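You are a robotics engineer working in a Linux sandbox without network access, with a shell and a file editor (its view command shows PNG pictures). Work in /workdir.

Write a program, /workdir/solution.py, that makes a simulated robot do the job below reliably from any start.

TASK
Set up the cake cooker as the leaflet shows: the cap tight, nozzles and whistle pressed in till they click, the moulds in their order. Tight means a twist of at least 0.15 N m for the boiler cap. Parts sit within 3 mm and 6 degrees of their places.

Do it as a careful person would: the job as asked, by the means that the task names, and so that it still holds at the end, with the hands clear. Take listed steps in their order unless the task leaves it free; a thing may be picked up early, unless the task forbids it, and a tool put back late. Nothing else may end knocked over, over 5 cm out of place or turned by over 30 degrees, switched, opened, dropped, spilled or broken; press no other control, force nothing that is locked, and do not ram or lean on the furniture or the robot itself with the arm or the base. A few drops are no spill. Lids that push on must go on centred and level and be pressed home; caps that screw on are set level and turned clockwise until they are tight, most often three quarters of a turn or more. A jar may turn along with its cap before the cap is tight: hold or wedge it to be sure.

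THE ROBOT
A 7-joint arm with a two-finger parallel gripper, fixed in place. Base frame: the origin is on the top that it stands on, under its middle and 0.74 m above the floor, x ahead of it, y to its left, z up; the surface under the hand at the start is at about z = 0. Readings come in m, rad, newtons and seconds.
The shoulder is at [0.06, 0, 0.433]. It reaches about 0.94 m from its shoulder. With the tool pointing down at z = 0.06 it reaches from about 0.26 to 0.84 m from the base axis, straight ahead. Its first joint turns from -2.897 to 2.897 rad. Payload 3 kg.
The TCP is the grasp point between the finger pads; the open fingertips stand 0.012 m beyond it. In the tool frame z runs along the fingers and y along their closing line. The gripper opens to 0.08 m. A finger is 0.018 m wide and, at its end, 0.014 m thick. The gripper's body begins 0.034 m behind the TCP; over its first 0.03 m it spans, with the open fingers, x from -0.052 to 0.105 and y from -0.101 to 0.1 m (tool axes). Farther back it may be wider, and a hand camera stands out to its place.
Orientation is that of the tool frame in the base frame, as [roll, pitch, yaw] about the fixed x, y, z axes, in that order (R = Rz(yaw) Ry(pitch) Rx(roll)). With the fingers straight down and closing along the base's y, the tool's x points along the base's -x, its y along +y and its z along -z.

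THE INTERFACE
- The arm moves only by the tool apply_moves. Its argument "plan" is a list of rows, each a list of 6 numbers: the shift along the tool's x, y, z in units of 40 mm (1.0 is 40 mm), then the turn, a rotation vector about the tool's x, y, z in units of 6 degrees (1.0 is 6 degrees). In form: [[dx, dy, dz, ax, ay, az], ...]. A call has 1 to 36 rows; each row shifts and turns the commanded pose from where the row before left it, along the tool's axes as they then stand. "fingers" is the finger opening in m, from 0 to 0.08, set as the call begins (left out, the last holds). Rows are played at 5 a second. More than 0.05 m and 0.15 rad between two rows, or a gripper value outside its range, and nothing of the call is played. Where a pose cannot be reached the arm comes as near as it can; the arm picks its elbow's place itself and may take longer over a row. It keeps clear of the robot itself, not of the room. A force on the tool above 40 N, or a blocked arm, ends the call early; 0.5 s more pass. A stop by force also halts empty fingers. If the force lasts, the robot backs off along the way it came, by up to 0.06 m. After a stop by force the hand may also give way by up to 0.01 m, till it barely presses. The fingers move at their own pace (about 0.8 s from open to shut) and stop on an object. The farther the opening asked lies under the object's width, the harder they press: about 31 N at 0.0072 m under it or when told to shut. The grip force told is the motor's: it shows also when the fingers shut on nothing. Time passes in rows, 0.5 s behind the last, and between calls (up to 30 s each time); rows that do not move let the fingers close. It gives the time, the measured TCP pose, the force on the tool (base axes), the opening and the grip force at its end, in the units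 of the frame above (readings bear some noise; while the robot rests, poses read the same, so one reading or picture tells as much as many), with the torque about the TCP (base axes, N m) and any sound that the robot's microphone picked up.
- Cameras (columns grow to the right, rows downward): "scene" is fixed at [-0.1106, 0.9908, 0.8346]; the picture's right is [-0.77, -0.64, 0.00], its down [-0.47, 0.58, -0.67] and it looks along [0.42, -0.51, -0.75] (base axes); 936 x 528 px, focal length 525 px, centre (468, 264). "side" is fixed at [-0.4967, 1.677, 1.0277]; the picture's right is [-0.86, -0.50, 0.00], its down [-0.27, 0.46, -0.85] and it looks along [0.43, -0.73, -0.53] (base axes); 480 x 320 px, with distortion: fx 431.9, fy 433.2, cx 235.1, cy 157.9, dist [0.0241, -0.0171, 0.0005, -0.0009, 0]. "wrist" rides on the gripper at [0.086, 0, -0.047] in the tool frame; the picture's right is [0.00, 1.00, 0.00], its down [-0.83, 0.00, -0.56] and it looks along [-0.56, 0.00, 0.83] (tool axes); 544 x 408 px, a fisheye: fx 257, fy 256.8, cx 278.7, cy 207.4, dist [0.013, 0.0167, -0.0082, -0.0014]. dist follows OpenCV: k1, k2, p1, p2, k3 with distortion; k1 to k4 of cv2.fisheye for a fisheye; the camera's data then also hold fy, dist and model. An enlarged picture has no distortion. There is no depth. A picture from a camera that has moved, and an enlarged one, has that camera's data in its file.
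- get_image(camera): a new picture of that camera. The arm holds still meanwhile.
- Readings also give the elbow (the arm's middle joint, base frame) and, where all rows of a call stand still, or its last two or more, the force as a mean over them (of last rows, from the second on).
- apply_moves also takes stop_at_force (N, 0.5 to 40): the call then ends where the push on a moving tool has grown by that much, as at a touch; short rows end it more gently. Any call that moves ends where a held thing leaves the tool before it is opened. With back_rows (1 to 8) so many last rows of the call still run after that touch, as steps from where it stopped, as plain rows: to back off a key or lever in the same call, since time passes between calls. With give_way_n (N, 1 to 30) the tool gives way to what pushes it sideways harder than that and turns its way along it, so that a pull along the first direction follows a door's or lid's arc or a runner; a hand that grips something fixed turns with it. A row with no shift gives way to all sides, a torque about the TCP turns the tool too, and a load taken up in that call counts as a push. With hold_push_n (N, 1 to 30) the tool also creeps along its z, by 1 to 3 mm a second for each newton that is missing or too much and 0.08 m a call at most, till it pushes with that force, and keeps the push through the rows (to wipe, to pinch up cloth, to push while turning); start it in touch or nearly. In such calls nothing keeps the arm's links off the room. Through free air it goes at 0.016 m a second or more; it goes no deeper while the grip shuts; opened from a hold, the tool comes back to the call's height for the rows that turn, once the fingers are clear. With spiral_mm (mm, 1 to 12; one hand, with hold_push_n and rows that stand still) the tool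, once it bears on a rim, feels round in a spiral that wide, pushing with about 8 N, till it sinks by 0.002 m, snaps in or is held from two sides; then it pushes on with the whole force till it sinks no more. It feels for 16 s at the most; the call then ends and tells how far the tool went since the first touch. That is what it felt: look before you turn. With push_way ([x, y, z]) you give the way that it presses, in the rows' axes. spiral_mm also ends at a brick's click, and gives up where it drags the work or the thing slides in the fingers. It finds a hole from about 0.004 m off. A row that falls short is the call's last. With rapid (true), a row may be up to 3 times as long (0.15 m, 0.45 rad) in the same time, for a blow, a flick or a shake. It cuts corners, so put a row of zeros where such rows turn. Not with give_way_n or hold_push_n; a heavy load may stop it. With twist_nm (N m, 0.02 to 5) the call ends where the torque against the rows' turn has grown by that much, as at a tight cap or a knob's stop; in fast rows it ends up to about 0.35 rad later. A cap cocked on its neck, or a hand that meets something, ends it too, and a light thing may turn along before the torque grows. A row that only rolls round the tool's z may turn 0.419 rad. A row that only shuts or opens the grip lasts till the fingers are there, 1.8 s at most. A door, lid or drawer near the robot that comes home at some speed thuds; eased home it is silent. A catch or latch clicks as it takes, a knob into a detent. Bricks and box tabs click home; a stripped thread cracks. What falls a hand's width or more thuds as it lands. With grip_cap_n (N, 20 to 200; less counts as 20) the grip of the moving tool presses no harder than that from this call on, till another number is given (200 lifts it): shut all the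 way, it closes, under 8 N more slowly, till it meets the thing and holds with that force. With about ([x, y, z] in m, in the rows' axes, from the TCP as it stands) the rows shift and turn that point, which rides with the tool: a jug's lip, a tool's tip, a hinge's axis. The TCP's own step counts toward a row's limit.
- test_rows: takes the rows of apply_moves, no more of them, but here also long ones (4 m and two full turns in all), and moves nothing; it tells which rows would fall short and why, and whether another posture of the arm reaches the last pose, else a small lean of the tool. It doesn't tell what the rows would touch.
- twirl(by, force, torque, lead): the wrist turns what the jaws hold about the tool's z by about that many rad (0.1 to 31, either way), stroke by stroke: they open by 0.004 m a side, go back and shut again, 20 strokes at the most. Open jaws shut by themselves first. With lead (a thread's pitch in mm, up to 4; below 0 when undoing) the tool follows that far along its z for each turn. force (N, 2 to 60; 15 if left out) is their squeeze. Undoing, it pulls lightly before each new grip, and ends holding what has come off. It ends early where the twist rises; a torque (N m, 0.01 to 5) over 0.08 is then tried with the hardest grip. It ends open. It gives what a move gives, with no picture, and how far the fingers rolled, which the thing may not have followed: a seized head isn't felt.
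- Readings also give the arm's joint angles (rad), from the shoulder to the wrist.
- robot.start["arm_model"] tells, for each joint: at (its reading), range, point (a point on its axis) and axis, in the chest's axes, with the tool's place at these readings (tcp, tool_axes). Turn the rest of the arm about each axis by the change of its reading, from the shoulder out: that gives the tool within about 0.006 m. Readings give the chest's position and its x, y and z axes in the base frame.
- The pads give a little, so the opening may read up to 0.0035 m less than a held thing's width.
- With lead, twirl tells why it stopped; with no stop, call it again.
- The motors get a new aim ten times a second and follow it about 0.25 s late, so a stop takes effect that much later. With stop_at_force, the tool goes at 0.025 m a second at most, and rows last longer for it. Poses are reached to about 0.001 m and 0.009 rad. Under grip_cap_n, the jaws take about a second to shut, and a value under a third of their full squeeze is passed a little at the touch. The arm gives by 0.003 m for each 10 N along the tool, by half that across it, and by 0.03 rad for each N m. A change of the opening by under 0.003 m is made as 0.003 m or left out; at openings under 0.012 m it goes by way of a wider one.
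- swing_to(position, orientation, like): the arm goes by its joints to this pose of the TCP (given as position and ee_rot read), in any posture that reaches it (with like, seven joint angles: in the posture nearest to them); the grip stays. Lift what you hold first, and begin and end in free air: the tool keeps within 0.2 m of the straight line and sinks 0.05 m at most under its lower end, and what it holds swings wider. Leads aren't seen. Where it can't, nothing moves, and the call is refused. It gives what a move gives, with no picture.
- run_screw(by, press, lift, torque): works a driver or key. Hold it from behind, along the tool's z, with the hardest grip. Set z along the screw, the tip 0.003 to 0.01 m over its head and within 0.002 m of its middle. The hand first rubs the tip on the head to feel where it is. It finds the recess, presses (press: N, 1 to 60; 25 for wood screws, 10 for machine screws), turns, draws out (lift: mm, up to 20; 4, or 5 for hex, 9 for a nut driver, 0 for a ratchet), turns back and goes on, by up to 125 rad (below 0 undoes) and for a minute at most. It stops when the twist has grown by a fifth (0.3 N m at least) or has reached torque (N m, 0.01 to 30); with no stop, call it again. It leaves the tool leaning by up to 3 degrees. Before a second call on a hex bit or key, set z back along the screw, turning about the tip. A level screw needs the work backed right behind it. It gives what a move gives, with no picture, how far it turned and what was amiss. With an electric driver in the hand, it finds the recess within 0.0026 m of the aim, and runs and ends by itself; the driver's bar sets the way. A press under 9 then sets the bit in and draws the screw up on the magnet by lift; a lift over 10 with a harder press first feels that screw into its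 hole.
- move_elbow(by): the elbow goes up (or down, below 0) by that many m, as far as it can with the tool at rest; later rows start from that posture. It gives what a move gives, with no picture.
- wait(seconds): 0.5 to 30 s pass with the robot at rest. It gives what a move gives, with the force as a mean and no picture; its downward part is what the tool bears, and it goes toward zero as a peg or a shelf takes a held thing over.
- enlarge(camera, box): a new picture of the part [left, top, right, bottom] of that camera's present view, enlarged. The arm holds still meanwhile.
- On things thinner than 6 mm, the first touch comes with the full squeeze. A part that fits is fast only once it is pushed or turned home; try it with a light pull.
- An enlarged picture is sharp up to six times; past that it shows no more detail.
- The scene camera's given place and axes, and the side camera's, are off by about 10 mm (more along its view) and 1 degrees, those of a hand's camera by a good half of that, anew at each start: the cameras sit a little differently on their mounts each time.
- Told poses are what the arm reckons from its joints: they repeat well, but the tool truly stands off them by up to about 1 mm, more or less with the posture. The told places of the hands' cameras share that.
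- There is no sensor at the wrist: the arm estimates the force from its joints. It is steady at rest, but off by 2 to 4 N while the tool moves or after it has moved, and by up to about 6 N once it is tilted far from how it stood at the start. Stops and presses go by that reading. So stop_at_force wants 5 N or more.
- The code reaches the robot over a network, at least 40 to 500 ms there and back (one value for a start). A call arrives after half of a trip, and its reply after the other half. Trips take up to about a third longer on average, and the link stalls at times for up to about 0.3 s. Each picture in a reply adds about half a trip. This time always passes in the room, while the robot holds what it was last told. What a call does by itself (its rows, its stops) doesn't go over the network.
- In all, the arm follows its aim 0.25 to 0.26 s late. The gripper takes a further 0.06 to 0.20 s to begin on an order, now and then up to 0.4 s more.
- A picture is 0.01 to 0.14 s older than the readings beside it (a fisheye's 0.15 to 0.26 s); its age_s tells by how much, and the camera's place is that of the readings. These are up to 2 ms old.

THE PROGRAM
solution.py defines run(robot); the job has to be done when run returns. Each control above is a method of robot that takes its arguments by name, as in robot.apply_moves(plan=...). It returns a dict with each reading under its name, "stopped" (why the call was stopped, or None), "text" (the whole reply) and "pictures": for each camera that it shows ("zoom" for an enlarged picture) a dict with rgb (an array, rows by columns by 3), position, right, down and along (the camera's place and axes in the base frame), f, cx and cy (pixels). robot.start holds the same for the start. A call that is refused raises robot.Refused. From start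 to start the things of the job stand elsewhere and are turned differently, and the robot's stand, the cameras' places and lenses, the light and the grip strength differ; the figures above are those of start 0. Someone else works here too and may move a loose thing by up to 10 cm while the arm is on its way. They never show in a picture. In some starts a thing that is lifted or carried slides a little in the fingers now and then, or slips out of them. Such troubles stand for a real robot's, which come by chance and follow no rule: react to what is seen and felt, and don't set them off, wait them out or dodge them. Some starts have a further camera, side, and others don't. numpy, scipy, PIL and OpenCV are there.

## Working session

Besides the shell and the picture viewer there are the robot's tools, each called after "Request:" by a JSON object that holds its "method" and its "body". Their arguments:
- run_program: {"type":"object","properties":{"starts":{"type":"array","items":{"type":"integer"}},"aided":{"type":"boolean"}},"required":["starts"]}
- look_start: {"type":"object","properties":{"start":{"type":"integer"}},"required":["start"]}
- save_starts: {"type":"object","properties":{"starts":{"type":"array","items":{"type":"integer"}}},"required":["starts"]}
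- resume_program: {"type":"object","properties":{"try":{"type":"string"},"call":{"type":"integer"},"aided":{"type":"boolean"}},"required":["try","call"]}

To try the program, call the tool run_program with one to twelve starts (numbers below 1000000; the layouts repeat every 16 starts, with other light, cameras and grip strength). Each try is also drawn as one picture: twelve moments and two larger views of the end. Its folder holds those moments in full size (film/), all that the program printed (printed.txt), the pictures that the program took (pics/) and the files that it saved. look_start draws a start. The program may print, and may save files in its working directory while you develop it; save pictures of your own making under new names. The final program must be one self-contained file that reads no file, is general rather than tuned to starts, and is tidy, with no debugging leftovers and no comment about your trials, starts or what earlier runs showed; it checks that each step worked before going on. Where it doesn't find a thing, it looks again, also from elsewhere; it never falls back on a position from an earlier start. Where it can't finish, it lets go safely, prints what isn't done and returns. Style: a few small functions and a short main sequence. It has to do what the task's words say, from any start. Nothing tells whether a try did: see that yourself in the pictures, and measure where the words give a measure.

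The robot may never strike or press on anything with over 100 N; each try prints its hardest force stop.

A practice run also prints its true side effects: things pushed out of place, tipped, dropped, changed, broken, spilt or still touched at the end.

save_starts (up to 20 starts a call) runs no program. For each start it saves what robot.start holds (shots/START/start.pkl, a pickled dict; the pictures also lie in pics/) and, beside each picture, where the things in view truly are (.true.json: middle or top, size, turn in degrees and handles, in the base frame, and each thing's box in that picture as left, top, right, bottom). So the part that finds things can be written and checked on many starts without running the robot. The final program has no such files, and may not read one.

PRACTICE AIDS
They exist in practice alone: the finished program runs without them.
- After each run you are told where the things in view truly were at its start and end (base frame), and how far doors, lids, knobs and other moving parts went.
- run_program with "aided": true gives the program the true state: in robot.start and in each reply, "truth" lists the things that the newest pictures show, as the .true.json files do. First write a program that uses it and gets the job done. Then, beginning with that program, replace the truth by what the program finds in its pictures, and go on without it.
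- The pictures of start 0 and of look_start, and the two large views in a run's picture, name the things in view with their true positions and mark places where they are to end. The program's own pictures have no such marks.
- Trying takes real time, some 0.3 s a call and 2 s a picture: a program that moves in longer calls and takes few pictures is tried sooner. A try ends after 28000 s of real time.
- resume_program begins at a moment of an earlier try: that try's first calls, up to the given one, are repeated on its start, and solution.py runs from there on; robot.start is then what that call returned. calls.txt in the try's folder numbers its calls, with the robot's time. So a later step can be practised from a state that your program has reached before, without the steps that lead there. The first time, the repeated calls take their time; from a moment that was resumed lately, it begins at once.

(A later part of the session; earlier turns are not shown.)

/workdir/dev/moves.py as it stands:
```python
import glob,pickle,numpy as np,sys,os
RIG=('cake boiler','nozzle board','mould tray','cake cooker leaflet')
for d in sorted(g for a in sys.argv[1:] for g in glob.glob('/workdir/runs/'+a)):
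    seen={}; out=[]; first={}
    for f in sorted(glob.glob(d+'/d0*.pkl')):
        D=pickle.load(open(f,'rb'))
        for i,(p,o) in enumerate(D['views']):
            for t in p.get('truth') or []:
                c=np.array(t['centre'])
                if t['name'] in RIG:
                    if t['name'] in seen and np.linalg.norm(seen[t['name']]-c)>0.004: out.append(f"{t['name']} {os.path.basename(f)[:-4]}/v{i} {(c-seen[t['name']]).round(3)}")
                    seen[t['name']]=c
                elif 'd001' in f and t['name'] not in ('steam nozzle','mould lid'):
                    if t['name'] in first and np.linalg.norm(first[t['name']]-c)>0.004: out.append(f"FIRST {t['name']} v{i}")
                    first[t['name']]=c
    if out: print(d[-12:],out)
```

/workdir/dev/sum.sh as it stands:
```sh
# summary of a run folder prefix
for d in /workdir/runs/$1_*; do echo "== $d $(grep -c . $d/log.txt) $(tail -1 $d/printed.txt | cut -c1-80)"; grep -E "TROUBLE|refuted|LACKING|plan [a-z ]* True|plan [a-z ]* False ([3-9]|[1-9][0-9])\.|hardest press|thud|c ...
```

Request:
{"method": "run_program", "body": {"starts": [224,227,229,230,231,234,235,238], "aided": true}}

```text
start 224: the program ran to its end; ended at 875 s after 528 calls; force stops 0; side effects: none; picture: runs/027_start224/film.png
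truly, at the start (base frame, m): cake boiler middle [0.27, 0.41, 0.05], turned -90.0 degrees; green bamboo mould middle [0.38, 0.12, 0.038], turned -90.0 degrees; mould lid middle [0.25, 0.2, 0.023], turned -90.0 degrees; pink bamboo mould middle [0.38, 0.04, 0.038], turned -90.0 degrees; mould lid middle [0.25, 0.12, 0.023], turned -90.0 degrees; yellow bamboo mould middle [0.396, 0.37, 0.034], turned -117.0 degrees; mould lid middle [0.25, 0.04, 0.023], turned -90.0 degrees; cake pusher middle [0.278, 0.731, 0.051], turned -140.0 degrees; steam nozzle middle [0.165, 0.817, 0.024], turned 36.0 degrees; steam nozzle middle [0.173, 0.747, 0.024], turned -97.0 degrees; steam nozzle middle [0.192, 0.597, 0.024], turned -73.0 degrees; boiler cap middle [0.293, 0.581, 0.018], turned 7.0 degrees; bamboo whistle middle [0.395, 0.78, 0.059], turned -90.0 degrees; mould tray middle [0.31, 0.12, 0.007], turned -90.0 degrees; cake cooker leaflet middle [0.577, 0.404, 0.133], turned -90.0 degrees
truly, at the end (base frame, m): cake boiler middle [0.27, 0.41, 0.05], turned -90.0 degrees; green bamboo mould middle [0.238, 0.486, 0.136], turned -22.0 degrees; mould lid middle [0.238, 0.485, 0.177], turned 20.0 degrees; pink bamboo mould middle [0.238, 0.409, 0.136], turned -28.0 degrees; mould lid middle [0.238, 0.41, 0.177], turned -60.0 degrees; yellow bamboo mould middle [0.238, 0.336, 0.136], turned -58.0 degrees; mould lid middle [0.237, 0.335, 0.177], turned -30.0 degrees; cake pusher middle [0.315, 0.415, 0.127], turned 120.0 degrees; steam nozzle middle [0.237, 0.335, 0.102], turned -52.0 degrees; steam nozzle middle [0.238, 0.41, 0.102], turned 173.0 degrees; steam nozzle middle [0.238, 0.485, 0.102], turned -13.0 degrees; boiler cap middle [0.313, 0.33, 0.096], turned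 -3.0 degrees; bamboo whistle middle [0.316, 0.495, 0.135], turned -170.0 degrees; cake cooker leaflet middle [0.577, 0.404, 0.133], turned -90.0 degrees; nozzle board middle [0.31, 0.7, 0.013], turned -90.0 degrees; mould tray middle [0.31, 0.12, 0.007], turned -90.0 degrees
The cake cooker is set up.

start 227: the program ran to its end; ended at 666 s after 498 calls; force stops 0; side effects: none; picture: runs/027_start227/film.png
truly, at the start (base frame, m): cake boiler middle [0.27, 0.31, 0.05], turned -90.0 degrees; green bamboo mould middle [0.38, 0.02, 0.038], turned -90.0 degrees; mould lid middle [0.25, 0.1, 0.023], turned -90.0 degrees; pink bamboo mould middle [0.38, -0.06, 0.038], turned -90.0 degrees; mould lid middle [0.25, 0.02, 0.023], turned -90.0 degrees; yellow bamboo mould middle [0.408, 0.31, 0.034], turned 114.0 degrees; mould lid middle [0.25, -0.06, 0.023], turned -90.0 degrees; cake pusher middle [0.392, 0.737, 0.051], turned 38.0 degrees; steam nozzle middle [0.21, 0.473, 0.024], turned -1.0 degrees; steam nozzle middle [0.127, 0.694, 0.015], turned 134.0 degrees; steam nozzle middle [0.192, 0.547, 0.024], turned 51.0 degrees; boiler cap middle [0.413, 0.389, 0.009], turned -58.0 degrees; bamboo whistle middle [0.395, 0.68, 0.059], turned -90.0 degrees; nozzle board middle [0.31, 0.6, 0.013], turned -90.0 degrees; cake cooker leaflet middle [0.578, 0.336, 0.133], turned -91.0 degrees
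truly, at the end (base frame, m): cake boiler middle [0.269, 0.31, 0.05], turned -90.0 degrees; green bamboo mould middle [0.237, 0.385, 0.136], turned -9.0 degrees; mould lid middle [0.238, 0.385, 0.177], turned 9.0 degrees; pink bamboo mould middle [0.237, 0.31, 0.136], turned -17.0 degrees; mould lid middle [0.237, 0.309, 0.177], turned -38.0 degrees; yellow bamboo mould middle [0.238, 0.235, 0.136], turned 146.0 degrees; mould lid middle [0.238, 0.235, 0.177], turned -20.0 degrees; cake pusher middle [0.315, 0.315, 0.127], turned -84.0 degrees; steam nozzle middle [0.237, 0.385, 0.102], turned 20.0 degrees; steam nozzle middle [0.238, 0.234, 0.102], turned 37.0 degrees; steam nozzle middle [0.237, 0.31, 0.102], turned -29.0 degrees; boiler cap middle [0.314, 0.23, 0.096], turned -97.0 degrees; bamboo whistle middle [0.315, 0.395, 0.135], turned 159.0 degrees; cake cooker leaflet middle [0.578, 0.336, 0.133], turned -91.0 degrees; nozzle board middle [0.31, 0.6, 0.013], turned -90.0 degrees; mould tray middle [0.31, 0.02, 0.007], turned -90.0 degrees
The cake cooker is set up.

start 229: the program ran to its end; ended at 708 s after 509 calls; force stops 0; side effects: none; picture: runs/027_start229/film.png
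truly, at the start (base frame, m): cake boiler middle [0.276, 0.307, 0.05], turned -85.0 degrees; green bamboo mould middle [0.38, 0.02, 0.038], turned -90.0 degrees; mould lid middle [0.25, 0.1, 0.023], turned -90.0 degrees; pink bamboo mould middle [0.38, -0.06, 0.038], turned -90.0 degrees; mould lid middle [0.25, 0.02, 0.023], turned -90.0 degrees; yellow bamboo mould middle [0.439, 0.317, 0.034], turned -110.0 degrees; mould lid middle [0.25, -0.06, 0.023], turned -90.0 degrees; cake pusher middle [0.312, 0.717, 0.051], turned 107.0 degrees; steam nozzle middle [0.213, 0.575, 0.024], turned -90.0 degrees; steam nozzle middle [0.197, 0.489, 0.024], turned 77.0 degrees; steam nozzle middle [0.126, 0.695, 0.015], turned 140.0 degrees; boiler cap middle [0.422, 0.41, 0.009], turned -20.0 degrees; bamboo whistle middle [0.376, 0.673, 0.059], turned -92.0 degrees; nozzle board middle [0.287, 0.597, 0.013], turned -92.0 degrees
truly, at the end (base frame, m): cake boiler middle [0.275, 0.307, 0.05], turned -85.0 degrees; green bamboo mould middle [0.237, 0.379, 0.136], turned -12.0 degrees; mould lid middle [0.236, 0.378, 0.177], turned 9.0 degrees; pink bamboo mould middle [0.243, 0.304, 0.136], turned -18.0 degrees; mould lid middle [0.243, 0.305, 0.177], turned -40.0 degrees; yellow bamboo mould middle [0.249, 0.23, 0.136], turned -81.0 degrees; mould lid middle [0.25, 0.229, 0.177], turned -19.0 degrees; cake pusher middle [0.32, 0.316, 0.127], turned -55.0 degrees; steam nozzle middle [0.244, 0.304, 0.102], turned -25.0 degrees; steam nozzle middle [0.237, 0.379, 0.102], turned 117.0 degrees; steam nozzle middle [0.25, 0.229, 0.102], turned 31.0 degrees; boiler cap middle [0.326, 0.231, 0.096], turned -121.0 degrees; bamboo whistle middle [0.314, 0.396, 0.135], turned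 -102.0 degrees; cake cooker leaflet middle [0.582, 0.351, 0.133], turned -88.0 degrees; nozzle board middle [0.287, 0.597, 0.013], turned -92.0 degrees; mould tray middle [0.31, 0.02, 0.007], turned -90.0 degrees
The cake cooker is set up.

start 230: the program ran to its end; ended at 880 s after 539 calls; force stops 0; side effects: none; picture: runs/027_start230/film.png
truly, at the start (base frame, m): cake boiler middle [0.274, 0.254, 0.05], turned -96.0 degrees; green bamboo mould middle [0.38, -0.03, 0.038], turned -90.0 degrees; mould lid middle [0.25, 0.05, 0.023], turned -90.0 degrees; pink bamboo mould middle [0.38, -0.11, 0.038], turned -90.0 degrees; mould lid middle [0.25, -0.03, 0.023], turned -90.0 degrees; yellow bamboo mould middle [0.357, 0.081, 0.038], turned -155.0 degrees; mould lid middle [0.25, -0.11, 0.023], turned -90.0 degrees; cake pusher middle [0.398, 0.676, 0.051], turned 140.0 degrees; steam nozzle middle [0.166, 0.619, 0.024], turned 158.0 degrees; steam nozzle middle [0.125, 0.404, 0.015], turned -180.0 degrees; steam nozzle middle [0.239, 0.441, 0.024], turned -174.0 degrees; boiler cap middle [0.41, 0.279, 0.009], turned -18.0 degrees; bamboo whistle middle [0.395, 0.63, 0.059], turned -90.0 degrees; mould tray middle [0.31, -0.03, 0.007], turned -90.0 degrees; cake cooker leaflet middle [0.578, 0.308, 0.133], turned -89.0 degrees
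truly, at the end (base frame, m): cake boiler middle [0.303, 0.261, 0.05], turned -96.0 degrees; green bamboo mould middle [0.278, 0.34, 0.136], turned -10.0 degrees; mould lid middle [0.279, 0.339, 0.177], turned 12.0 degrees; pink bamboo mould middle [0.271, 0.265, 0.136], turned -17.0 degrees; mould lid middle [0.272, 0.265, 0.177], turned -29.0 degrees; yellow bamboo mould middle [0.264, 0.19, 0.136], turned -75.0 degrees; mould lid middle [0.264, 0.19, 0.177], turned -10.0 degrees; cake pusher middle [0.349, 0.262, 0.127], turned -29.0 degrees; steam nozzle middle [0.264, 0.19, 0.102], turned 119.0 degrees; steam nozzle middle [0.271, 0.264, 0.102], turned 120.0 degrees; steam nozzle middle [0.279, 0.339, 0.102], turned -152.0 degrees; boiler cap middle [0.339, 0.177, 0.096], turned 32.0 degrees; bamboo whistle middle [0.357, 0.341, 0.135], turned -99.0 degrees; cake cooker leaflet middle [0.578, 0.308, 0.133], turned -89.0 degrees; nozzle board middle [0.31, 0.55, 0.013], turned -90.0 degrees; mould tray middle [0.31, -0.03, 0.007], turned -90.0 degrees
TROUBLE the cap isn't where it was [0.411 0.279 0.083] t 109.4
The cake cooker is set up.

start 231: the program ran to its end; ended at 913 s after 655 calls; force stops 0; side effects: none; picture: runs/027_start231/film.png
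truly, at the start (base frame, m): cake boiler middle [0.27, 0.31, 0.05], turned -90.0 degrees; green bamboo mould middle [0.38, 0.02, 0.038], turned -90.0 degrees; mould lid middle [0.25, 0.1, 0.023], turned -90.0 degrees; pink bamboo mould middle [0.38, -0.06, 0.038], turned -90.0 degrees; mould lid middle [0.25, 0.02, 0.023], turned -90.0 degrees; yellow bamboo mould middle [0.408, 0.373, 0.034], turned -37.0 degrees; mould lid middle [0.25, -0.06, 0.023], turned -90.0 degrees; cake pusher middle [0.503, 0.7, 0.01], turned 83.0 degrees; steam nozzle middle [0.195, 0.71, 0.024], turned 77.0 degrees; steam nozzle middle [0.213, 0.636, 0.024], turned 161.0 degrees; steam nozzle middle [0.19, 0.533, 0.024], turned -175.0 degrees; boiler cap middle [0.432, 0.521, 0.018], turned 113.0 degrees; bamboo whistle middle [0.395, 0.68, 0.059], turned -90.0 degrees; cake cooker leaflet middle [0.584, 0.281, 0.133], turned -91.0 degrees; nozzle board middle [0.31, 0.6, 0.013], turned -90.0 degrees; mould tray middle [0.31, 0.02, 0.007], turned -90.0 degrees
truly, at the end (base frame, m): cake boiler middle [0.27, 0.31, 0.05], turned -90.0 degrees; green bamboo mould middle [0.239, 0.385, 0.136], turned -11.0 degrees; mould lid middle [0.238, 0.385, 0.177], turned 9.0 degrees; pink bamboo mould middle [0.239, 0.31, 0.136], turned -19.0 degrees; mould lid middle [0.238, 0.309, 0.177], turned -39.0 degrees; yellow bamboo mould middle [0.238, 0.234, 0.136], turned -26.0 degrees; mould lid middle [0.238, 0.234, 0.177], turned -19.0 degrees; cake pusher middle [0.316, 0.314, 0.127], turned -131.0 degrees; steam nozzle middle [0.238, 0.235, 0.102], turned -5.0 degrees; steam nozzle middle [0.238, 0.31, 0.102], turned 119.0 degrees; steam nozzle middle [0.238, 0.385, 0.102], turned -49.0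 degrees; boiler cap middle [0.314, 0.23, 0.096], turned 124.0 degrees; bamboo whistle middle [0.316, 0.395, 0.135], turned -179.0 degrees; cake cooker leaflet middle [0.584, 0.281, 0.133], turned -91.0 degrees; nozzle board middle [0.31, 0.6, 0.013], turned -90.0 degrees; mould tray middle [0.31, 0.02, 0.007], turned -90.0 degrees
TROUBLE the pusher had to be set aside first [0.254 0.619 0.092] t 340.9
TROUBLE stopped in row 4: the held thing left the tool; the commanded pose is now the measured one [0.195 0.709 0.069] t 620.0
The cake cooker is set up.

start 234: the program ran to its end; ended at 998 s after 604 calls; force stops 1, the hardest at 40 N; side effects: none; picture: runs/027_start234/film.png
truly, at the start (base frame, m): cake boiler middle [0.317, 0.211, 0.05], turned -90.0 degrees; green bamboo mould middle [0.38, -0.08, 0.038], turned -90.0 degrees; mould lid middle [0.25, 0.0, 0.023], turned -90.0 degrees; pink bamboo mould middle [0.38, -0.16, 0.038], turned -90.0 degrees; mould lid middle [0.25, -0.08, 0.023], turned -90.0 degrees; yellow bamboo mould middle [0.353, 0.013, 0.038], turned 5.0 degrees; mould lid middle [0.25, -0.16, 0.023], turned -90.0 degrees; cake pusher middle [0.436, 0.565, 0.051], turned -68.0 degrees; steam nozzle middle [0.133, 0.54, 0.015], turned -60.0 degrees; steam nozzle middle [0.248, 0.384, 0.024], turned 177.0 degrees; steam nozzle middle [0.179, 0.383, 0.024], turned 64.0 degrees; boiler cap middle [0.411, 0.374, 0.018], turned 149.0 degrees; bamboo whistle middle [0.395, 0.58, 0.059], turned -90.0 degrees; cake cooker leaflet middle [0.584, 0.217, 0.133], turned -91.0 degrees; mould tray middle [0.31, -0.08, 0.007], turned -90.0 degrees
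truly, at the end (base frame, m): cake boiler middle [0.389, 0.204, 0.05], turned -92.0 degrees; green bamboo mould middle [0.361, 0.281, 0.136], turned -1.0 degrees; mould lid middle [0.36, 0.281, 0.177], turned 21.0 degrees; pink bamboo mould middle [0.358, 0.206, 0.136], turned -29.0 degrees; mould lid middle [0.357, 0.206, 0.177], turned -10.0 degrees; yellow bamboo mould middle [0.355, 0.131, 0.136], turned 24.0 degrees; mould lid middle [0.354, 0.13, 0.177], turned -9.0 degrees; cake pusher middle [0.435, 0.206, 0.127], turned -155.0 degrees; steam nozzle middle [0.354, 0.13, 0.102], turned -79.0 degrees; steam nozzle middle [0.361, 0.28, 0.102], turned 166.0 degrees; steam nozzle middle [0.357, 0.205, 0.102], turned 15.0 degrees; boiler cap middle [0.43, 0.122, 0.096], turned 137.0 degrees; bamboo whistle middle [0.439, 0.287, 0.135], turned -132.0 degrees; cake cooker leaflet middle [0.584, 0.217, 0.133], turned -91.0 degrees; mould tray middle [0.31, -0.08, 0.007], turned -90.0 degrees; nozzle board middle [0.31, 0.5, 0.013], turned -90.0 degrees
TROUBLE stopped in row 2: the force on the tool passed its limit at 40 N (the readings are from after the stop); the commanded pose is now the measured one [0.411 0.374 0.068] t 111.9
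The cake cooker is set up.

start 235: the program ran to its end; ended at 902 s after 591 calls; force stops 0; side effects: none; picture: runs/027_start235/film.png
truly, at the start (base frame, m): cake boiler middle [0.27, 0.31, 0.05], turned -90.0 degrees; green bamboo mould middle [0.38, 0.02, 0.038], turned -90.0 degrees; mould lid middle [0.25, 0.1, 0.023], turned -90.0 degrees; pink bamboo mould middle [0.38, -0.06, 0.038], turned -90.0 degrees; mould lid middle [0.25, 0.02, 0.023], turned -90.0 degrees; yellow bamboo mould middle [0.394, 0.355, 0.034], turned -113.0 degrees; mould lid middle [0.25, -0.06, 0.023], turned -90.0 degrees; cake pusher middle [0.326, 0.545, 0.051], turned 162.0 degrees; steam nozzle middle [0.167, 0.733, 0.024], turned 107.0 degrees; steam nozzle middle [0.251, 0.686, 0.024], turned 8.0 degrees; steam nozzle middle [0.177, 0.489, 0.024], turned 90.0 degrees; boiler cap middle [0.428, 0.261, 0.009], turned -78.0 degrees; bamboo whistle middle [0.389, 0.675, 0.059], turned -91.0 degrees; cake cooker leaflet middle [0.575, 0.298, 0.133], turned -90.0 degrees; mould tray middle [0.31, 0.02, 0.007], turned -90.0 degrees
truly, at the end (base frame, m): cake boiler middle [0.269, 0.31, 0.05], turned -90.0 degrees; green bamboo mould middle [0.238, 0.385, 0.136], turned -10.0 degrees; mould lid middle [0.237, 0.385, 0.177], turned -21.0 degrees; pink bamboo mould middle [0.238, 0.311, 0.136], turned -18.0 degrees; mould lid middle [0.238, 0.31, 0.177], turned -40.0 degrees; yellow bamboo mould middle [0.236, 0.235, 0.136], turned -74.0 degrees; mould lid middle [0.237, 0.235, 0.177], turned -19.0 degrees; cake pusher middle [0.315, 0.314, 0.127], turned 141.0 degrees; steam nozzle middle [0.237, 0.235, 0.102], turned -25.0 degrees;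 steam nozzle middle [0.237, 0.31, 0.102], turned -47.0 degrees; steam nozzle middle [0.238, 0.385, 0.102], turned 70.0 degrees; boiler cap middle [0.313, 0.229, 0.096], turned -28.0 degrees; bamboo whistle middle [0.316, 0.394, 0.135], turned 169.0 degrees; cake cooker leaflet middle [0.575, 0.298, 0.133], turned -90.0 degrees; nozzle board middle [0.304, 0.596, 0.013], turned -91.0 degrees; mould tray middle [0.31, 0.02, 0.007], turned -90.0 degrees
TROUBLE the cap had to be set aside first [0.262 0.559 0.089] t 137.1
TROUBLE stopped in row 4: the held thing left the tool; the commanded pose is now the measured one [0.25  0.1   0.075] t 744.2
The cake cooker is set up.

start 238: the program ran to its end; ended at 739 s after 508 calls; force stops 0; side effects: none; picture: runs/027_start238/film.png
truly, at the start (base frame, m): cake boiler middle [0.32, 0.209, 0.05], turned -73.0 degrees; green bamboo mould middle [0.38, -0.08, 0.038], turned -90.0 degrees; mould lid middle [0.25, 0.0, 0.023], turned -90.0 degrees; pink bamboo mould middle [0.38, -0.16, 0.038], turned -90.0 degrees; mould lid middle [0.25, -0.08, 0.023], turned -90.0 degrees; yellow bamboo mould middle [0.366, 0.001, 0.038], turned 40.0 degrees; mould lid middle [0.25, -0.16, 0.023], turned -90.0 degrees; cake pusher middle [0.45, 0.451, 0.051], turned 161.0 degrees; steam nozzle middle [0.152, 0.607, 0.015], turned 119.0 degrees; steam nozzle middle [0.194, 0.486, 0.024], turned 87.0 degrees; steam nozzle middle [0.21, 0.389, 0.024], turned -14.0 degrees; boiler cap middle [0.35, 0.428, 0.018], turned -74.0 degrees; bamboo whistle middle [0.395, 0.58, 0.059], turned -90.0 degrees; cake cooker leaflet middle [0.581, 0.228, 0.133], turned -90.0 degrees; mould tray middle [0.31, -0.08,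 0.007], turned -90.0 degrees
truly, at the end (base frame, m): cake boiler middle [0.32, 0.209, 0.05], turned -73.0 degrees; green bamboo mould middle [0.269, 0.272, 0.136], turned -60.0 degrees; mould lid middle [0.268, 0.271, 0.177], turned -70.0 degrees; pink bamboo mould middle [0.29, 0.2, 0.136], turned -9.0 degrees; mould lid middle [0.29, 0.199, 0.177], turned 0.0 degrees; yellow bamboo mould middle [0.312, 0.127, 0.136], turned 53.0 degrees; mould lid middle [0.312, 0.128, 0.177], turned -30.0 degrees; cake pusher middle [0.362, 0.227, 0.127], turned 145.0 degrees; steam nozzle middle [0.311, 0.128, 0.102], turned 99.0 degrees; steam nozzle middle [0.289, 0.2, 0.102], turned 68.0 degrees; steam nozzle middle [0.268, 0.271, 0.102], turned 37.0 degrees; boiler cap middle [0.385, 0.145, 0.096], turned -104.0 degrees; bamboo whistle middle [0.339, 0.304, 0.135], turned -79.0 degrees; cake cooker leaflet middle [0.581, 0.228, 0.133], turned -90.0 degrees; nozzle board middle [0.31, 0.5, 0.013], turned -90.0 degrees; mould tray middle [0.31, -0.08, 0.007], turned -90.0 degrees
The cake cooker is set up.
```

```bash
cd /workdir; sh dev/sum.sh 027 | cut -c1-170; python3 dev/moves.py '027_*'; for d in runs/027_*; do echo "${d:5:3}_${d##*start} $(grep -h "stroke \(True\|False\)" $d/log.txt | awk '{ if($2=="True") printf "%s:%s ",$4,$5; else if ($3=="True") printf "[%s] ",$4}')"; done | cut -c1-260; grep -B6 -A16 "passed its limit" runs/027_start234/log.txt | cut -c1-220
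```

```text
== /workdir/runs/027_start224 587 The cake cooker is set up.
== /workdir/runs/027_start227 554 The cake cooker is set up.
== /workdir/runs/027_start229 567 The cake cooker is set up.
   plan cap False 6.62 [ 0.85  0.55  0.02 -0.16 -0.08 -2.02] [ 0.71  0.35  0.11 -0.07  0.16 -0.39] 0.047 top_holds
== /workdir/runs/027_start230 602 The cake cooker is set up.
   TROUBLE the cap isn't where it was [0.411 0.279 0.083] t 109.4
== /workdir/runs/027_start231 674 The cake cooker is set up.
   plan pusher True 10.56 [ 1.03  0.81  0.02 -0.35 -0.41 -2.09] [ 1.27  0.65  0.03 -0.48 -0.15 -1.87] 0.021 rough_holds
   TROUBLE the pusher had to be set aside first [0.254 0.619 0.092] t 340.9
   LACKING ['pusher']
   LACKING ['pusher']
   LACKING ['pusher']
   LACKING ['pusher']
   LACKING ['pusher']
   LACKING ['pusher']
   plan pusher False 4.67 [ 1.18  0.66  0.03  0.41  0.15 -1.91] [0.88 0.41 0.16 0.88 0.57 0.99] 0.036 top_holds
   TROUBLE stopped in row 4: the held thing left the tool; the commanded pose is now the measured one [0.195 0.709 0.069] t 620.0
== /workdir/runs/027_start234 680 The cake cooker is set up.
   TROUBLE stopped in row 2: the force on the tool passed its limit at 40 N (the readings are from after the stop); the commanded pose is now the measured one [0.411 0.37
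== /workdir/runs/027_start235 652 The cake cooker is set up.
   plan cap True 4.94 [0.61 0.45 0.02 0.17 0.2  0.72] [ 1.22  0.59  0.03 -0.18  0.19 -0.76] 0.047 waist_holds
   TROUBLE the cap had to be set aside first [0.262 0.559 0.089] t 137.1
   TROUBLE stopped in row 4: the held thing left the tool; the commanded pose is now the measured one [0.25  0.1   0.075] t 744.2
== /workdir/runs/027_start238 566 The cake cooker is set up.
027_start230 ['cake boiler d002_examine/v0 [0.029 0.009 0.   ]']
027_start234 ['cake boiler d002_examine/v0 [ 0.073 -0.007  0.   ]']
027_224 [0.42] 0.45:-0.1 0.48:-0.08 0.5:0.06 [2.01] 2.04:0.34 2.07:0.15 2.09:0.35 
027_227 [2.0] 2.03:0.5 2.06:0.24 2.08:0.13 2.11:0.42 
027_229 [0.61] 0.64:0.05 0.67:-0.03 0.7:0.02 [2.01] 2.03:0.6 2.06:0.44 
027_230 [0.36] 0.39:0.0 0.41:0.02 0.44:-0.05 [1.82] 1.85:0.01 1.87:0.01 1.9:-0.06 [1.96] 1.99:0.26 2.01:0.51 
027_231 [1.98] 2.01:0.5 2.03:0.43 
027_234 [0.28] 0.31:-0.12 0.33:0.04 0.36:0.05 [0.44] 0.47:0.03 0.49:-0.09 0.52:-0.08 [0.61] 0.64:0.03 0.67:-0.01 0.7:0.12 [0.88] 0.91:-0.03 0.94:0.13 0.96:-0.02 0.99:-0.01 1.02:0.0 [1.18] 1.21:-0.02 1.23:0.05 1.26:-0.04 [1.36] 1.38:-0.02 1.41:-0.04 1.44:0.06 [
027_235 [0.46] 0.49:0.01 0.51:-0.05 0.54:-0.01 [0.91] 0.94:0.01 0.96:0.02 0.99:0.1 [1.96] 1.99:0.24 2.02:0.26 2.04:0.44 
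027_238 [0.37] 0.39:-0.04 0.42:-0.01 0.45:0.06 [2.02] 2.04:0.49 2.08:0.3 
   plan cap False 0.3 [0.82 0.51 0.03 0.19 0.29 0.59] [0.41 0.33 0.11 0.22 0.27 0.7 ] 0.047 top_holds
      . t=100.5 n=3 {'fingers': 0.0468} p=[0.3352, 0.2322, 0.2617] F=[0.2, -1.2, -1.5] T=[0.07, 0.13, -0.12] w=0.0471 q=[1.3, -0.2, -0.6, 2.8, -0.2, 0.7, -2.8] 
      . t=108.1 n=33  p=[0.4112, 0.3742, 0.1392] F=[0.4, -1.8, -1.3] T=[0.05, 0.02, -0.02] w=0.0471 q=[1.4, 0.7, -0.7, 2.1, 0.7, 1.0, 0.0] 
      . t=109.5 n=3  p=[0.4105, 0.3737, 0.0919] F=[0.0, -1.0, -0.7] T=[-0.05, 0.14, -0.01] w=0.0471 q=[1.4, 0.8, -0.6, 2.0, 0.8, 0.9, -0.0] 
   dump 2 examine
   examine cap [ 0.68  0.01 -1.39] tilt 0.0 0.0 belief 0.9
      . t=111.9 n=2  p=[0.4111, 0.3743, 0.0681] F=[-1.3, -2.0, 0.9] T=[0.06, 0.06, -0.03] w=0.0471 q=[1.4, 0.9, -0.6, 2.0, 0.8, 0.9, -0.0] {'stopped': 'stopped in row 2: the force on the tool passed its limit at 40 N (th
   TROUBLE stopped in row 2: the force on the tool passed its limit at 40 N (the readings are from after the stop); the commanded pose is now the measured one [0.411 0.374 0.068] t 111.9
      . t=113.1 n=2  p=[0.4111, 0.3744, 0.0683] F=[-1.1, -2.1, 0.6] T=[0.04, 0.09, -0.05] w=0.0471 q=[1.4, 0.9, -0.6, 2.0, 0.9, 0.9, -0.0] 
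      . t=114.8 n=3 {'fingers': 0.057100000000000005} p=[0.4112, 0.3744, 0.0683] F=[-0.8, -2.1, -0.6] T=[0.14, 0.16, -0.04] w=0.057 q=[1.4, 0.9, -0.6, 2.0, 0.9, 0.9, -0.0] 
      . t=116.4 n=3  p=[0.4111, 0.3743, 0.1277] F=[-1.2, -1.3, 0.1] T=[0.04, -0.1, -0.12] w=0.057 q=[1.4, 0.7, -0.7, 2.0, 0.8, 1.0, 0.0] 
   look about [0.411 0.374 0.068]
      . t=118.2 n=3 {'fingers': 0.08} p=[0.4112, 0.3743, 0.1275] F=[-1.2, -1.5, 0.0] T=[0.05, -0.09, -0.1] w=0.0801 q=[1.4, 0.7, -0.7, 2.0, 0.8, 1.0, 0.0] 
      . t=120.2 n=2  p=[0.4112, 0.3747, 0.137] F=[-0.1, -1.7, -0.2] T=[-0.13, -0.1, -0.05] w=0.0801 q=[1.4, 0.7, -0.7, 2.0, 0.7, 1.0, 0.0] 
      . t=122.4 n=7  p=[0.4048, 0.377, 0.2464] F=[-1.0, -0.9, -1.0] T=[-0.04, 0.07, -0.02] w=0.0801 q=[1.9, 0.4, -1.1, 2.3, 0.6, 0.7, 0.8] 
      . t=127.6 n=16  p=[0.4122, 0.3669, 0.2466] F=[-0.8, -1.8, -0.2] T=[0.15, 0.04, 0.03] w=0.0801 q=[1.6, 0.3, -0.7, 2.4, 0.3, 0.6, -1.1] 
      . t=132.7 n=16  p=[0.4167, 0.3784, 0.2467] F=[-1.0, -0.5, 0.2] T=[0.0, 0.05, 0.01] w=0.0801 q=[1.2, 0.2, -0.4, 2.3, 0.2, 0.6, -3.1] 
   boiler [ 0.3899  0.2038 -0.    ] -92.0 0.62
   dump 3 stock
   STEP cap t 132.7 cpu 36
   plan cap False 1.1 [ 0.82  0.51  0.03 -0.3   0.18 -1.03] [ 0.32  0.39  0.11 -0.34  0.09 -1.31] 0.047 top_holds
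      . t=139.4 n=3 {'fingers': 0.0468} p=[0.4166, 0.3784, 0.2467] F=[-1.3, -0.5, 0.0] T=[0.0, 0.03, 0.0] w=0.0471 q=[1.2, 0.2, -0.4, 2.3, 0.2, 0.6, -3.1] 
      . t=143.9 n=17  p=[0.411, 0.3746, 0.1388] F=[0.1, -1.9, -0.6] T=[0.13, 0.1, -0.14] w=0.0471 q=[1.7, 0.7, -0.8, 2.2, 0.4, 0.7, -1.2] 
      . t=145.2 n=3  p=[0.4111, 0.3731, 0.0907] F=[0.1, -1.6, -0.2] T=[0.05, 0.13, -0.19] w=0.0471 q=[1.7, 0.8, -0.7, 2.1, 0.5, 0.6, -1.2] 
```

View /workdir/runs/027_start234/film.png

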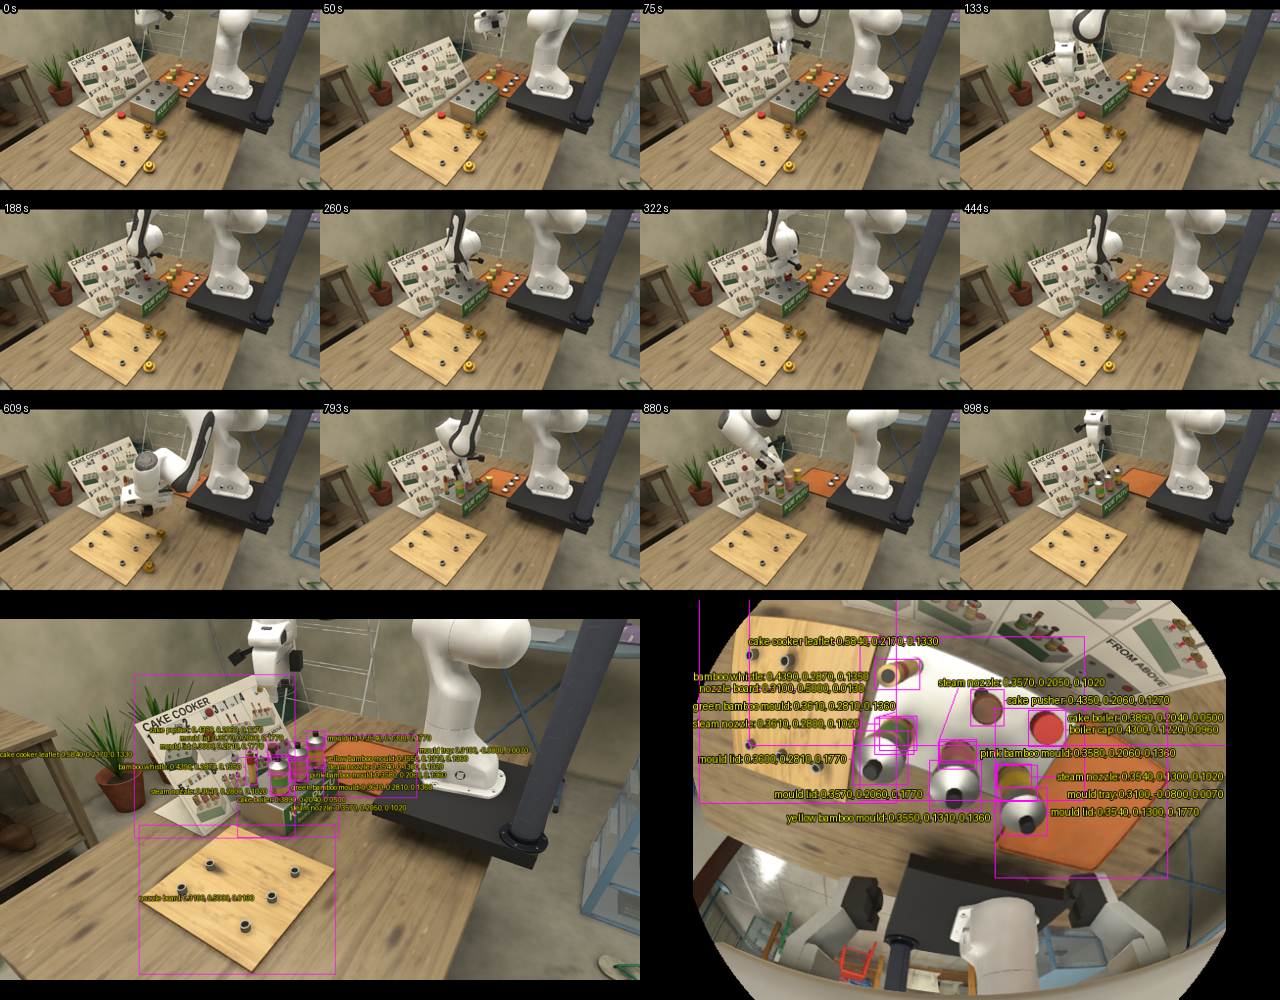

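```bash
cd /workdir; grep -A75 "plan pusher True" runs/027_start231/log.txt | cut -c1-200 | head -40; grep -v '^      \.' runs/027_start231/log.txt | grep -A40 "set aside first" | cut -c1-150
```

```text
   plan pusher True 10.56 [ 1.03  0.81  0.02 -0.35 -0.41 -2.09] [ 1.27  0.65  0.03 -0.48 -0.15 -1.87] 0.021 rough_holds
      . t=313.2 n=3 {'fingers': 0.020953075939245377} p=[0.3162, 0.3946, 0.2287] F=[0.1, 1.8, -0.1] T=[-0.08, 0.11, -0.01] w=0.021 q=[2.2, 0.4, -1.1, 2.4, 0.3, 0.6, -1.3] 
      . t=316.1 n=11  p=[0.481, 0.6934, 0.1382] F=[0.4, -0.9, 0.7] T=[0.31, 0.02, 0.05] w=0.021 q=[1.5, 1.2, -0.6, 1.2, 0.2, 0.5, -2.0] 
      . t=317.3 n=3  p=[0.4808, 0.6935, 0.0853] F=[0.9, -1.7, 2.0] T=[0.35, 0.28, -0.06] w=0.021 q=[1.4, 1.3, -0.6, 1.1, 0.2, 0.4, -2.0] 
   dump 14 examine
   examine pusher [ 0.06 -0.88  1.77] tilt 83.4 84.7 belief 0.77
      . t=318.7 n=2  p=[0.4801, 0.6926, 0.0483] F=[-0.1, -0.7, 0.6] T=[0.31, 0.08, 0.04] w=0.021 q=[1.4, 1.4, -0.5, 1.0, 0.2, 0.4, -1.9] 
      . t=319.8 n=3  p=[0.4803, 0.6925, 0.0472] F=[0.7, 0.1, -0.4] T=[0.27, 0.12, 0.0] w=0.021 q=[1.4, 1.4, -0.5, 1.0, 0.2, 0.4, -2.0] 
      . t=321.4 n=5 {'stop_at_force': 8} p=[0.4807, 0.6972, 0.0226] F=[1.7, -1.0, 1.0] T=[0.32, 0.23, 0.17] w=0.021 q=[1.4, 1.5, -0.5, 0.9, 0.2, 0.5, -1.9] 
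      . t=322.6 n=3  p=[0.4809, 0.6971, 0.0233] F=[1.9, -1.7, -0.3] T=[0.38, 0.16, 0.07] w=0.021 q=[1.3, 1.5, -0.5, 0.9, 0.2, 0.5, -1.9] 
      . t=323.7 n=3  p=[0.4809, 0.6971, 0.0234] F=[1.8, -1.7, -0.5] T=[0.36, 0.16, 0.08] w=0.021 q=[1.3, 1.5, -0.5, 0.9, 0.2, 0.5, -1.9] 
      . t=324.9 n=3  p=[0.4799, 0.6963, 0.0224] F=[1.3, -0.8, 2.0] T=[0.28, 0.2, 0.09] w=0.021 q=[1.4, 1.5, -0.5, 0.9, 0.2, 0.5, -1.9] 
      . t=326.2 n=3 {'fingers': 0.0} p=[0.4799, 0.6962, 0.0223] F=[1.5, -0.9, 2.1] T=[0.3, 0.18, 0.12] w=0.0097 q=[1.4, 1.5, -0.5, 0.9, 0.2, 0.5, -1.9] 
      . t=327.6 n=4  p=[0.4798, 0.6965, 0.0528] F=[-0.3, 0.4, 0.6] T=[0.08, 0.07, -0.12] w=0.0097 q=[1.4, 1.4, -0.5, 1.0, 0.2, 0.4, -1.9] 
      . t=328.7 n=2  p=[0.4803, 0.6964, 0.0648] F=[1.6, -0.1, -0.5] T=[0.37, 0.17, -0.01] w=0.0097 q=[1.4, 1.4, -0.5, 1.0, 0.2, 0.4, -1.9] 
      . t=331.3 n=10  p=[0.254, 0.6187, 0.1074] F=[-0.5, 0.3, 0.7] T=[0.25, -0.02, 0.0] w=0.0097 q=[2.0, 1.0, -0.7, 1.8, 0.2, 0.4, -1.7] 
      . t=337.5 n=28 {'stop_at_force': 6} p=[0.2547, 0.6185, 0.0315] F=[-0.2, -0.1, 1.8] T=[0.22, -0.1, 0.09] w=0.0097 q=[2.0, 1.2, -0.6, 1.7, 0.2, 0.4, -1.7] {'stopped': 'stopped in row 28: the force
      . t=338.4 n=2  p=[0.2547, 0.6183, 0.0324] F=[-0.3, 0.9, 1.2] T=[0.14, -0.07, -0.02] w=0.0097 q=[2.0, 1.2, -0.6, 1.7, 0.2, 0.4, -1.7] 
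      . t=339.8 n=3 {'fingers': 0.019700000000000002} p=[0.2547, 0.6183, 0.0323] F=[-0.2, 0.3, 0.4] T=[0.31, -0.06, -0.04] w=0.0196 q=[2.0, 1.2, -0.6, 1.7, 0.2, 0.4, -1.7] 
      . t=340.9 n=3  p=[0.2539, 0.6188, 0.0921] F=[-0.1, 0.1, 1.3] T=[0.3, 0.08, -0.07] w=0.0196 q=[2.0, 1.0, -0.7, 1.8, 0.2, 0.4, -1.7] 
   TROUBLE the pusher had to be set aside first [0.254 0.619 0.092] t 340.9
      . t=341.9 n=2  p=[0.254, 0.6187, 0.0919] F=[-0.2, 0.2, 1.3] T=[0.29, 0.08, -0.07] w=0.0196 q=[2.0, 1.0, -0.7, 1.8, 0.2, 0.4, -1.7] 
      . t=343.3 n=3 {'fingers': 0.0296} p=[0.254, 0.6187, 0.0918] F=[-0.1, 0.1, 1.3] T=[0.31, 0.08, -0.05] w=0.0295 q=[2.0, 1.0, -0.7, 1.8, 0.2, 0.4, -1.7] 
      . t=344.4 n=3  p=[0.2543, 0.6185, 0.1517] F=[1.4, -0.3, 0.9] T=[0.25, 0.25, -0.1] w=0.0295 q=[2.1, 0.9, -0.8, 1.9, 0.2, 0.5, -1.7] 
   look about [0.254 0.619 0.092]
      . t=346.0 n=3 {'fingers': 0.08} p=[0.2544, 0.6185, 0.1516] F=[1.4, -0.3, 0.9] T=[0.24, 0.24, -0.09] w=0.0797 q=[2.1, 0.9, -0.8, 1.9, 0.2, 0.5, -1.7] 
      . t=349.0 n=10  p=[0.2564, 0.6253, 0.2478] F=[1.4, 0.1, 0.7] T=[-0.04, 0.07, -0.08] w=0.0797 q=[1.5, 0.6, -0.3, 1.8, 0.2, 0.8, -3.1] 
      . t=353.3 n=16  p=[0.258, 0.614, 0.246] F=[1.5, -0.1, -0.2] T=[0.1, 0.18, 0.04] w=0.0797 q=[1.8, 0.6, -0.6, 1.8, 0.5, 0.9, -1.2] 
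      . t=357.6 n=16  p=[0.2472, 0.6183, 0.2456] F=[1.4, -0.3, 0.3] T=[0.09, 0.14, 0.18] w=0.0797 q=[2.1, 0.8, -1.0, 1.8, 0.8, 1.0, 0.8] 
   dump 15 stock
   found pusher [0.278  0.6113 0.0195] 85 0.37 True
   LACKING ['pusher']
   look about [0.278 0.611 0.02 ]
      . t=361.5 n=3 {'fingers': 0.08} p=[0.2473, 0.6184, 0.2457] F=[1.4, -0.4, 0.3] T=[0.1, 0.13, 0.19] w=0.0797 q=[2.1, 0.8, -1.0, 1.8, 0.8, 1.0, 0.8] 
      . t=363.1 n=2  p=[0.2711, 0.6106, 0.2463] F=[2.0, 1.7, 1.3] T=[-0.07, 0.22, 0.1] w=0.0797 q=[2.1, 0.8, -1.0, 1.8, 0.8, 1.0, 0.8] 
      . t=367.3 n=16  p=[0.2814, 0.6065, 0.2471] F=[0.9, 0.0, 0.3] T=[0.0, 0.13, 0.04] w=0.0797 q=[1.8, 0.6, -0.7, 1.8, 0.5, 0.9, -1.2] 
      . t=371.5 n=16  p=[0.2817, 0.6167, 0.2469] F=[0.2, -0.8, -1.1] T=[0.03, -0.13, 0.02] w=0.0797 q=[1.5, 0.6, -0.3, 1.8, 0.2, 0.8, -3.1] 
   dump 16 stock
   found pusher [0.2777 0.6114 0.0189] 85 0.4 True
   LACKING ['pusher']
   TROUBLE the pusher had to be set aside first [0.254 0.619 0.092] t 340.9
   look about [0.254 0.619 0.092]
   dump 15 stock
   found pusher [0.278  0.6113 0.0195] 85 0.37 True
   LACKING ['pusher']
   look about [0.278 0.611 0.02 ]
   dump 16 stock
   found pusher [0.2777 0.6114 0.0189] 85 0.4 True
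   LACKING ['pusher']
   dump 17 stock
   found pusher [0.2771 0.6083 0.019 ] 84 0.4 False
   LACKING ['pusher']
   look about [0.27  0.31  0.042]
   boiler [ 0.25 -0.33  0.  ] 0.78
   dump 18 stock
   found pusher [0.2784 0.6038 0.0193] 91 0.44 False
   LACKING ['pusher']
   look about [0.31  0.6   0.004]
   dump 19 stock
   found pusher [0.2777 0.6115 0.0192] 84 0.42 True
   LACKING ['pusher']
   look about [0.31  0.018 0.002]
   dump 20 stock
   LACKING ['pusher']
   dump 21 stock
   found pusher [0.2776 0.6124 0.0189] 85 0.61 False
   STEP pusher t 487.1 cpu 82
   plan pusher False 4.67 [ 1.18  0.66  0.03  0.41  0.15 -1.91] [0.88 0.41 0.16 0.88 0.57 0.99] 0.036 top_holds
   dump 22 examine
   examine pusher [ 0.67  0.09 -0.05] tilt 84.8 84.4 belief 0.82
   dump 23 examine
   examine pusher [ 0.23  0.22 -1.49] tilt 0.3 1.3 belief 0.76
   dump 24 boiler
   boiler [ 0.69 -0.1  -0.  ] 0.79
   dump 25 examine
   examine pusher [-0.    0.44  0.24] tilt 0.4 0.4 belief 0.76
   dump 26 boiler
   boiler [ 0.    0.24 -0.  ] 0.77
   lowered True [ 0.3  0.3 -0.2]
   dump 27 examine
   examine pusher [-0.14 -0.96 -0.5 ] tilt 0.0 0.3 belief 0.92
```

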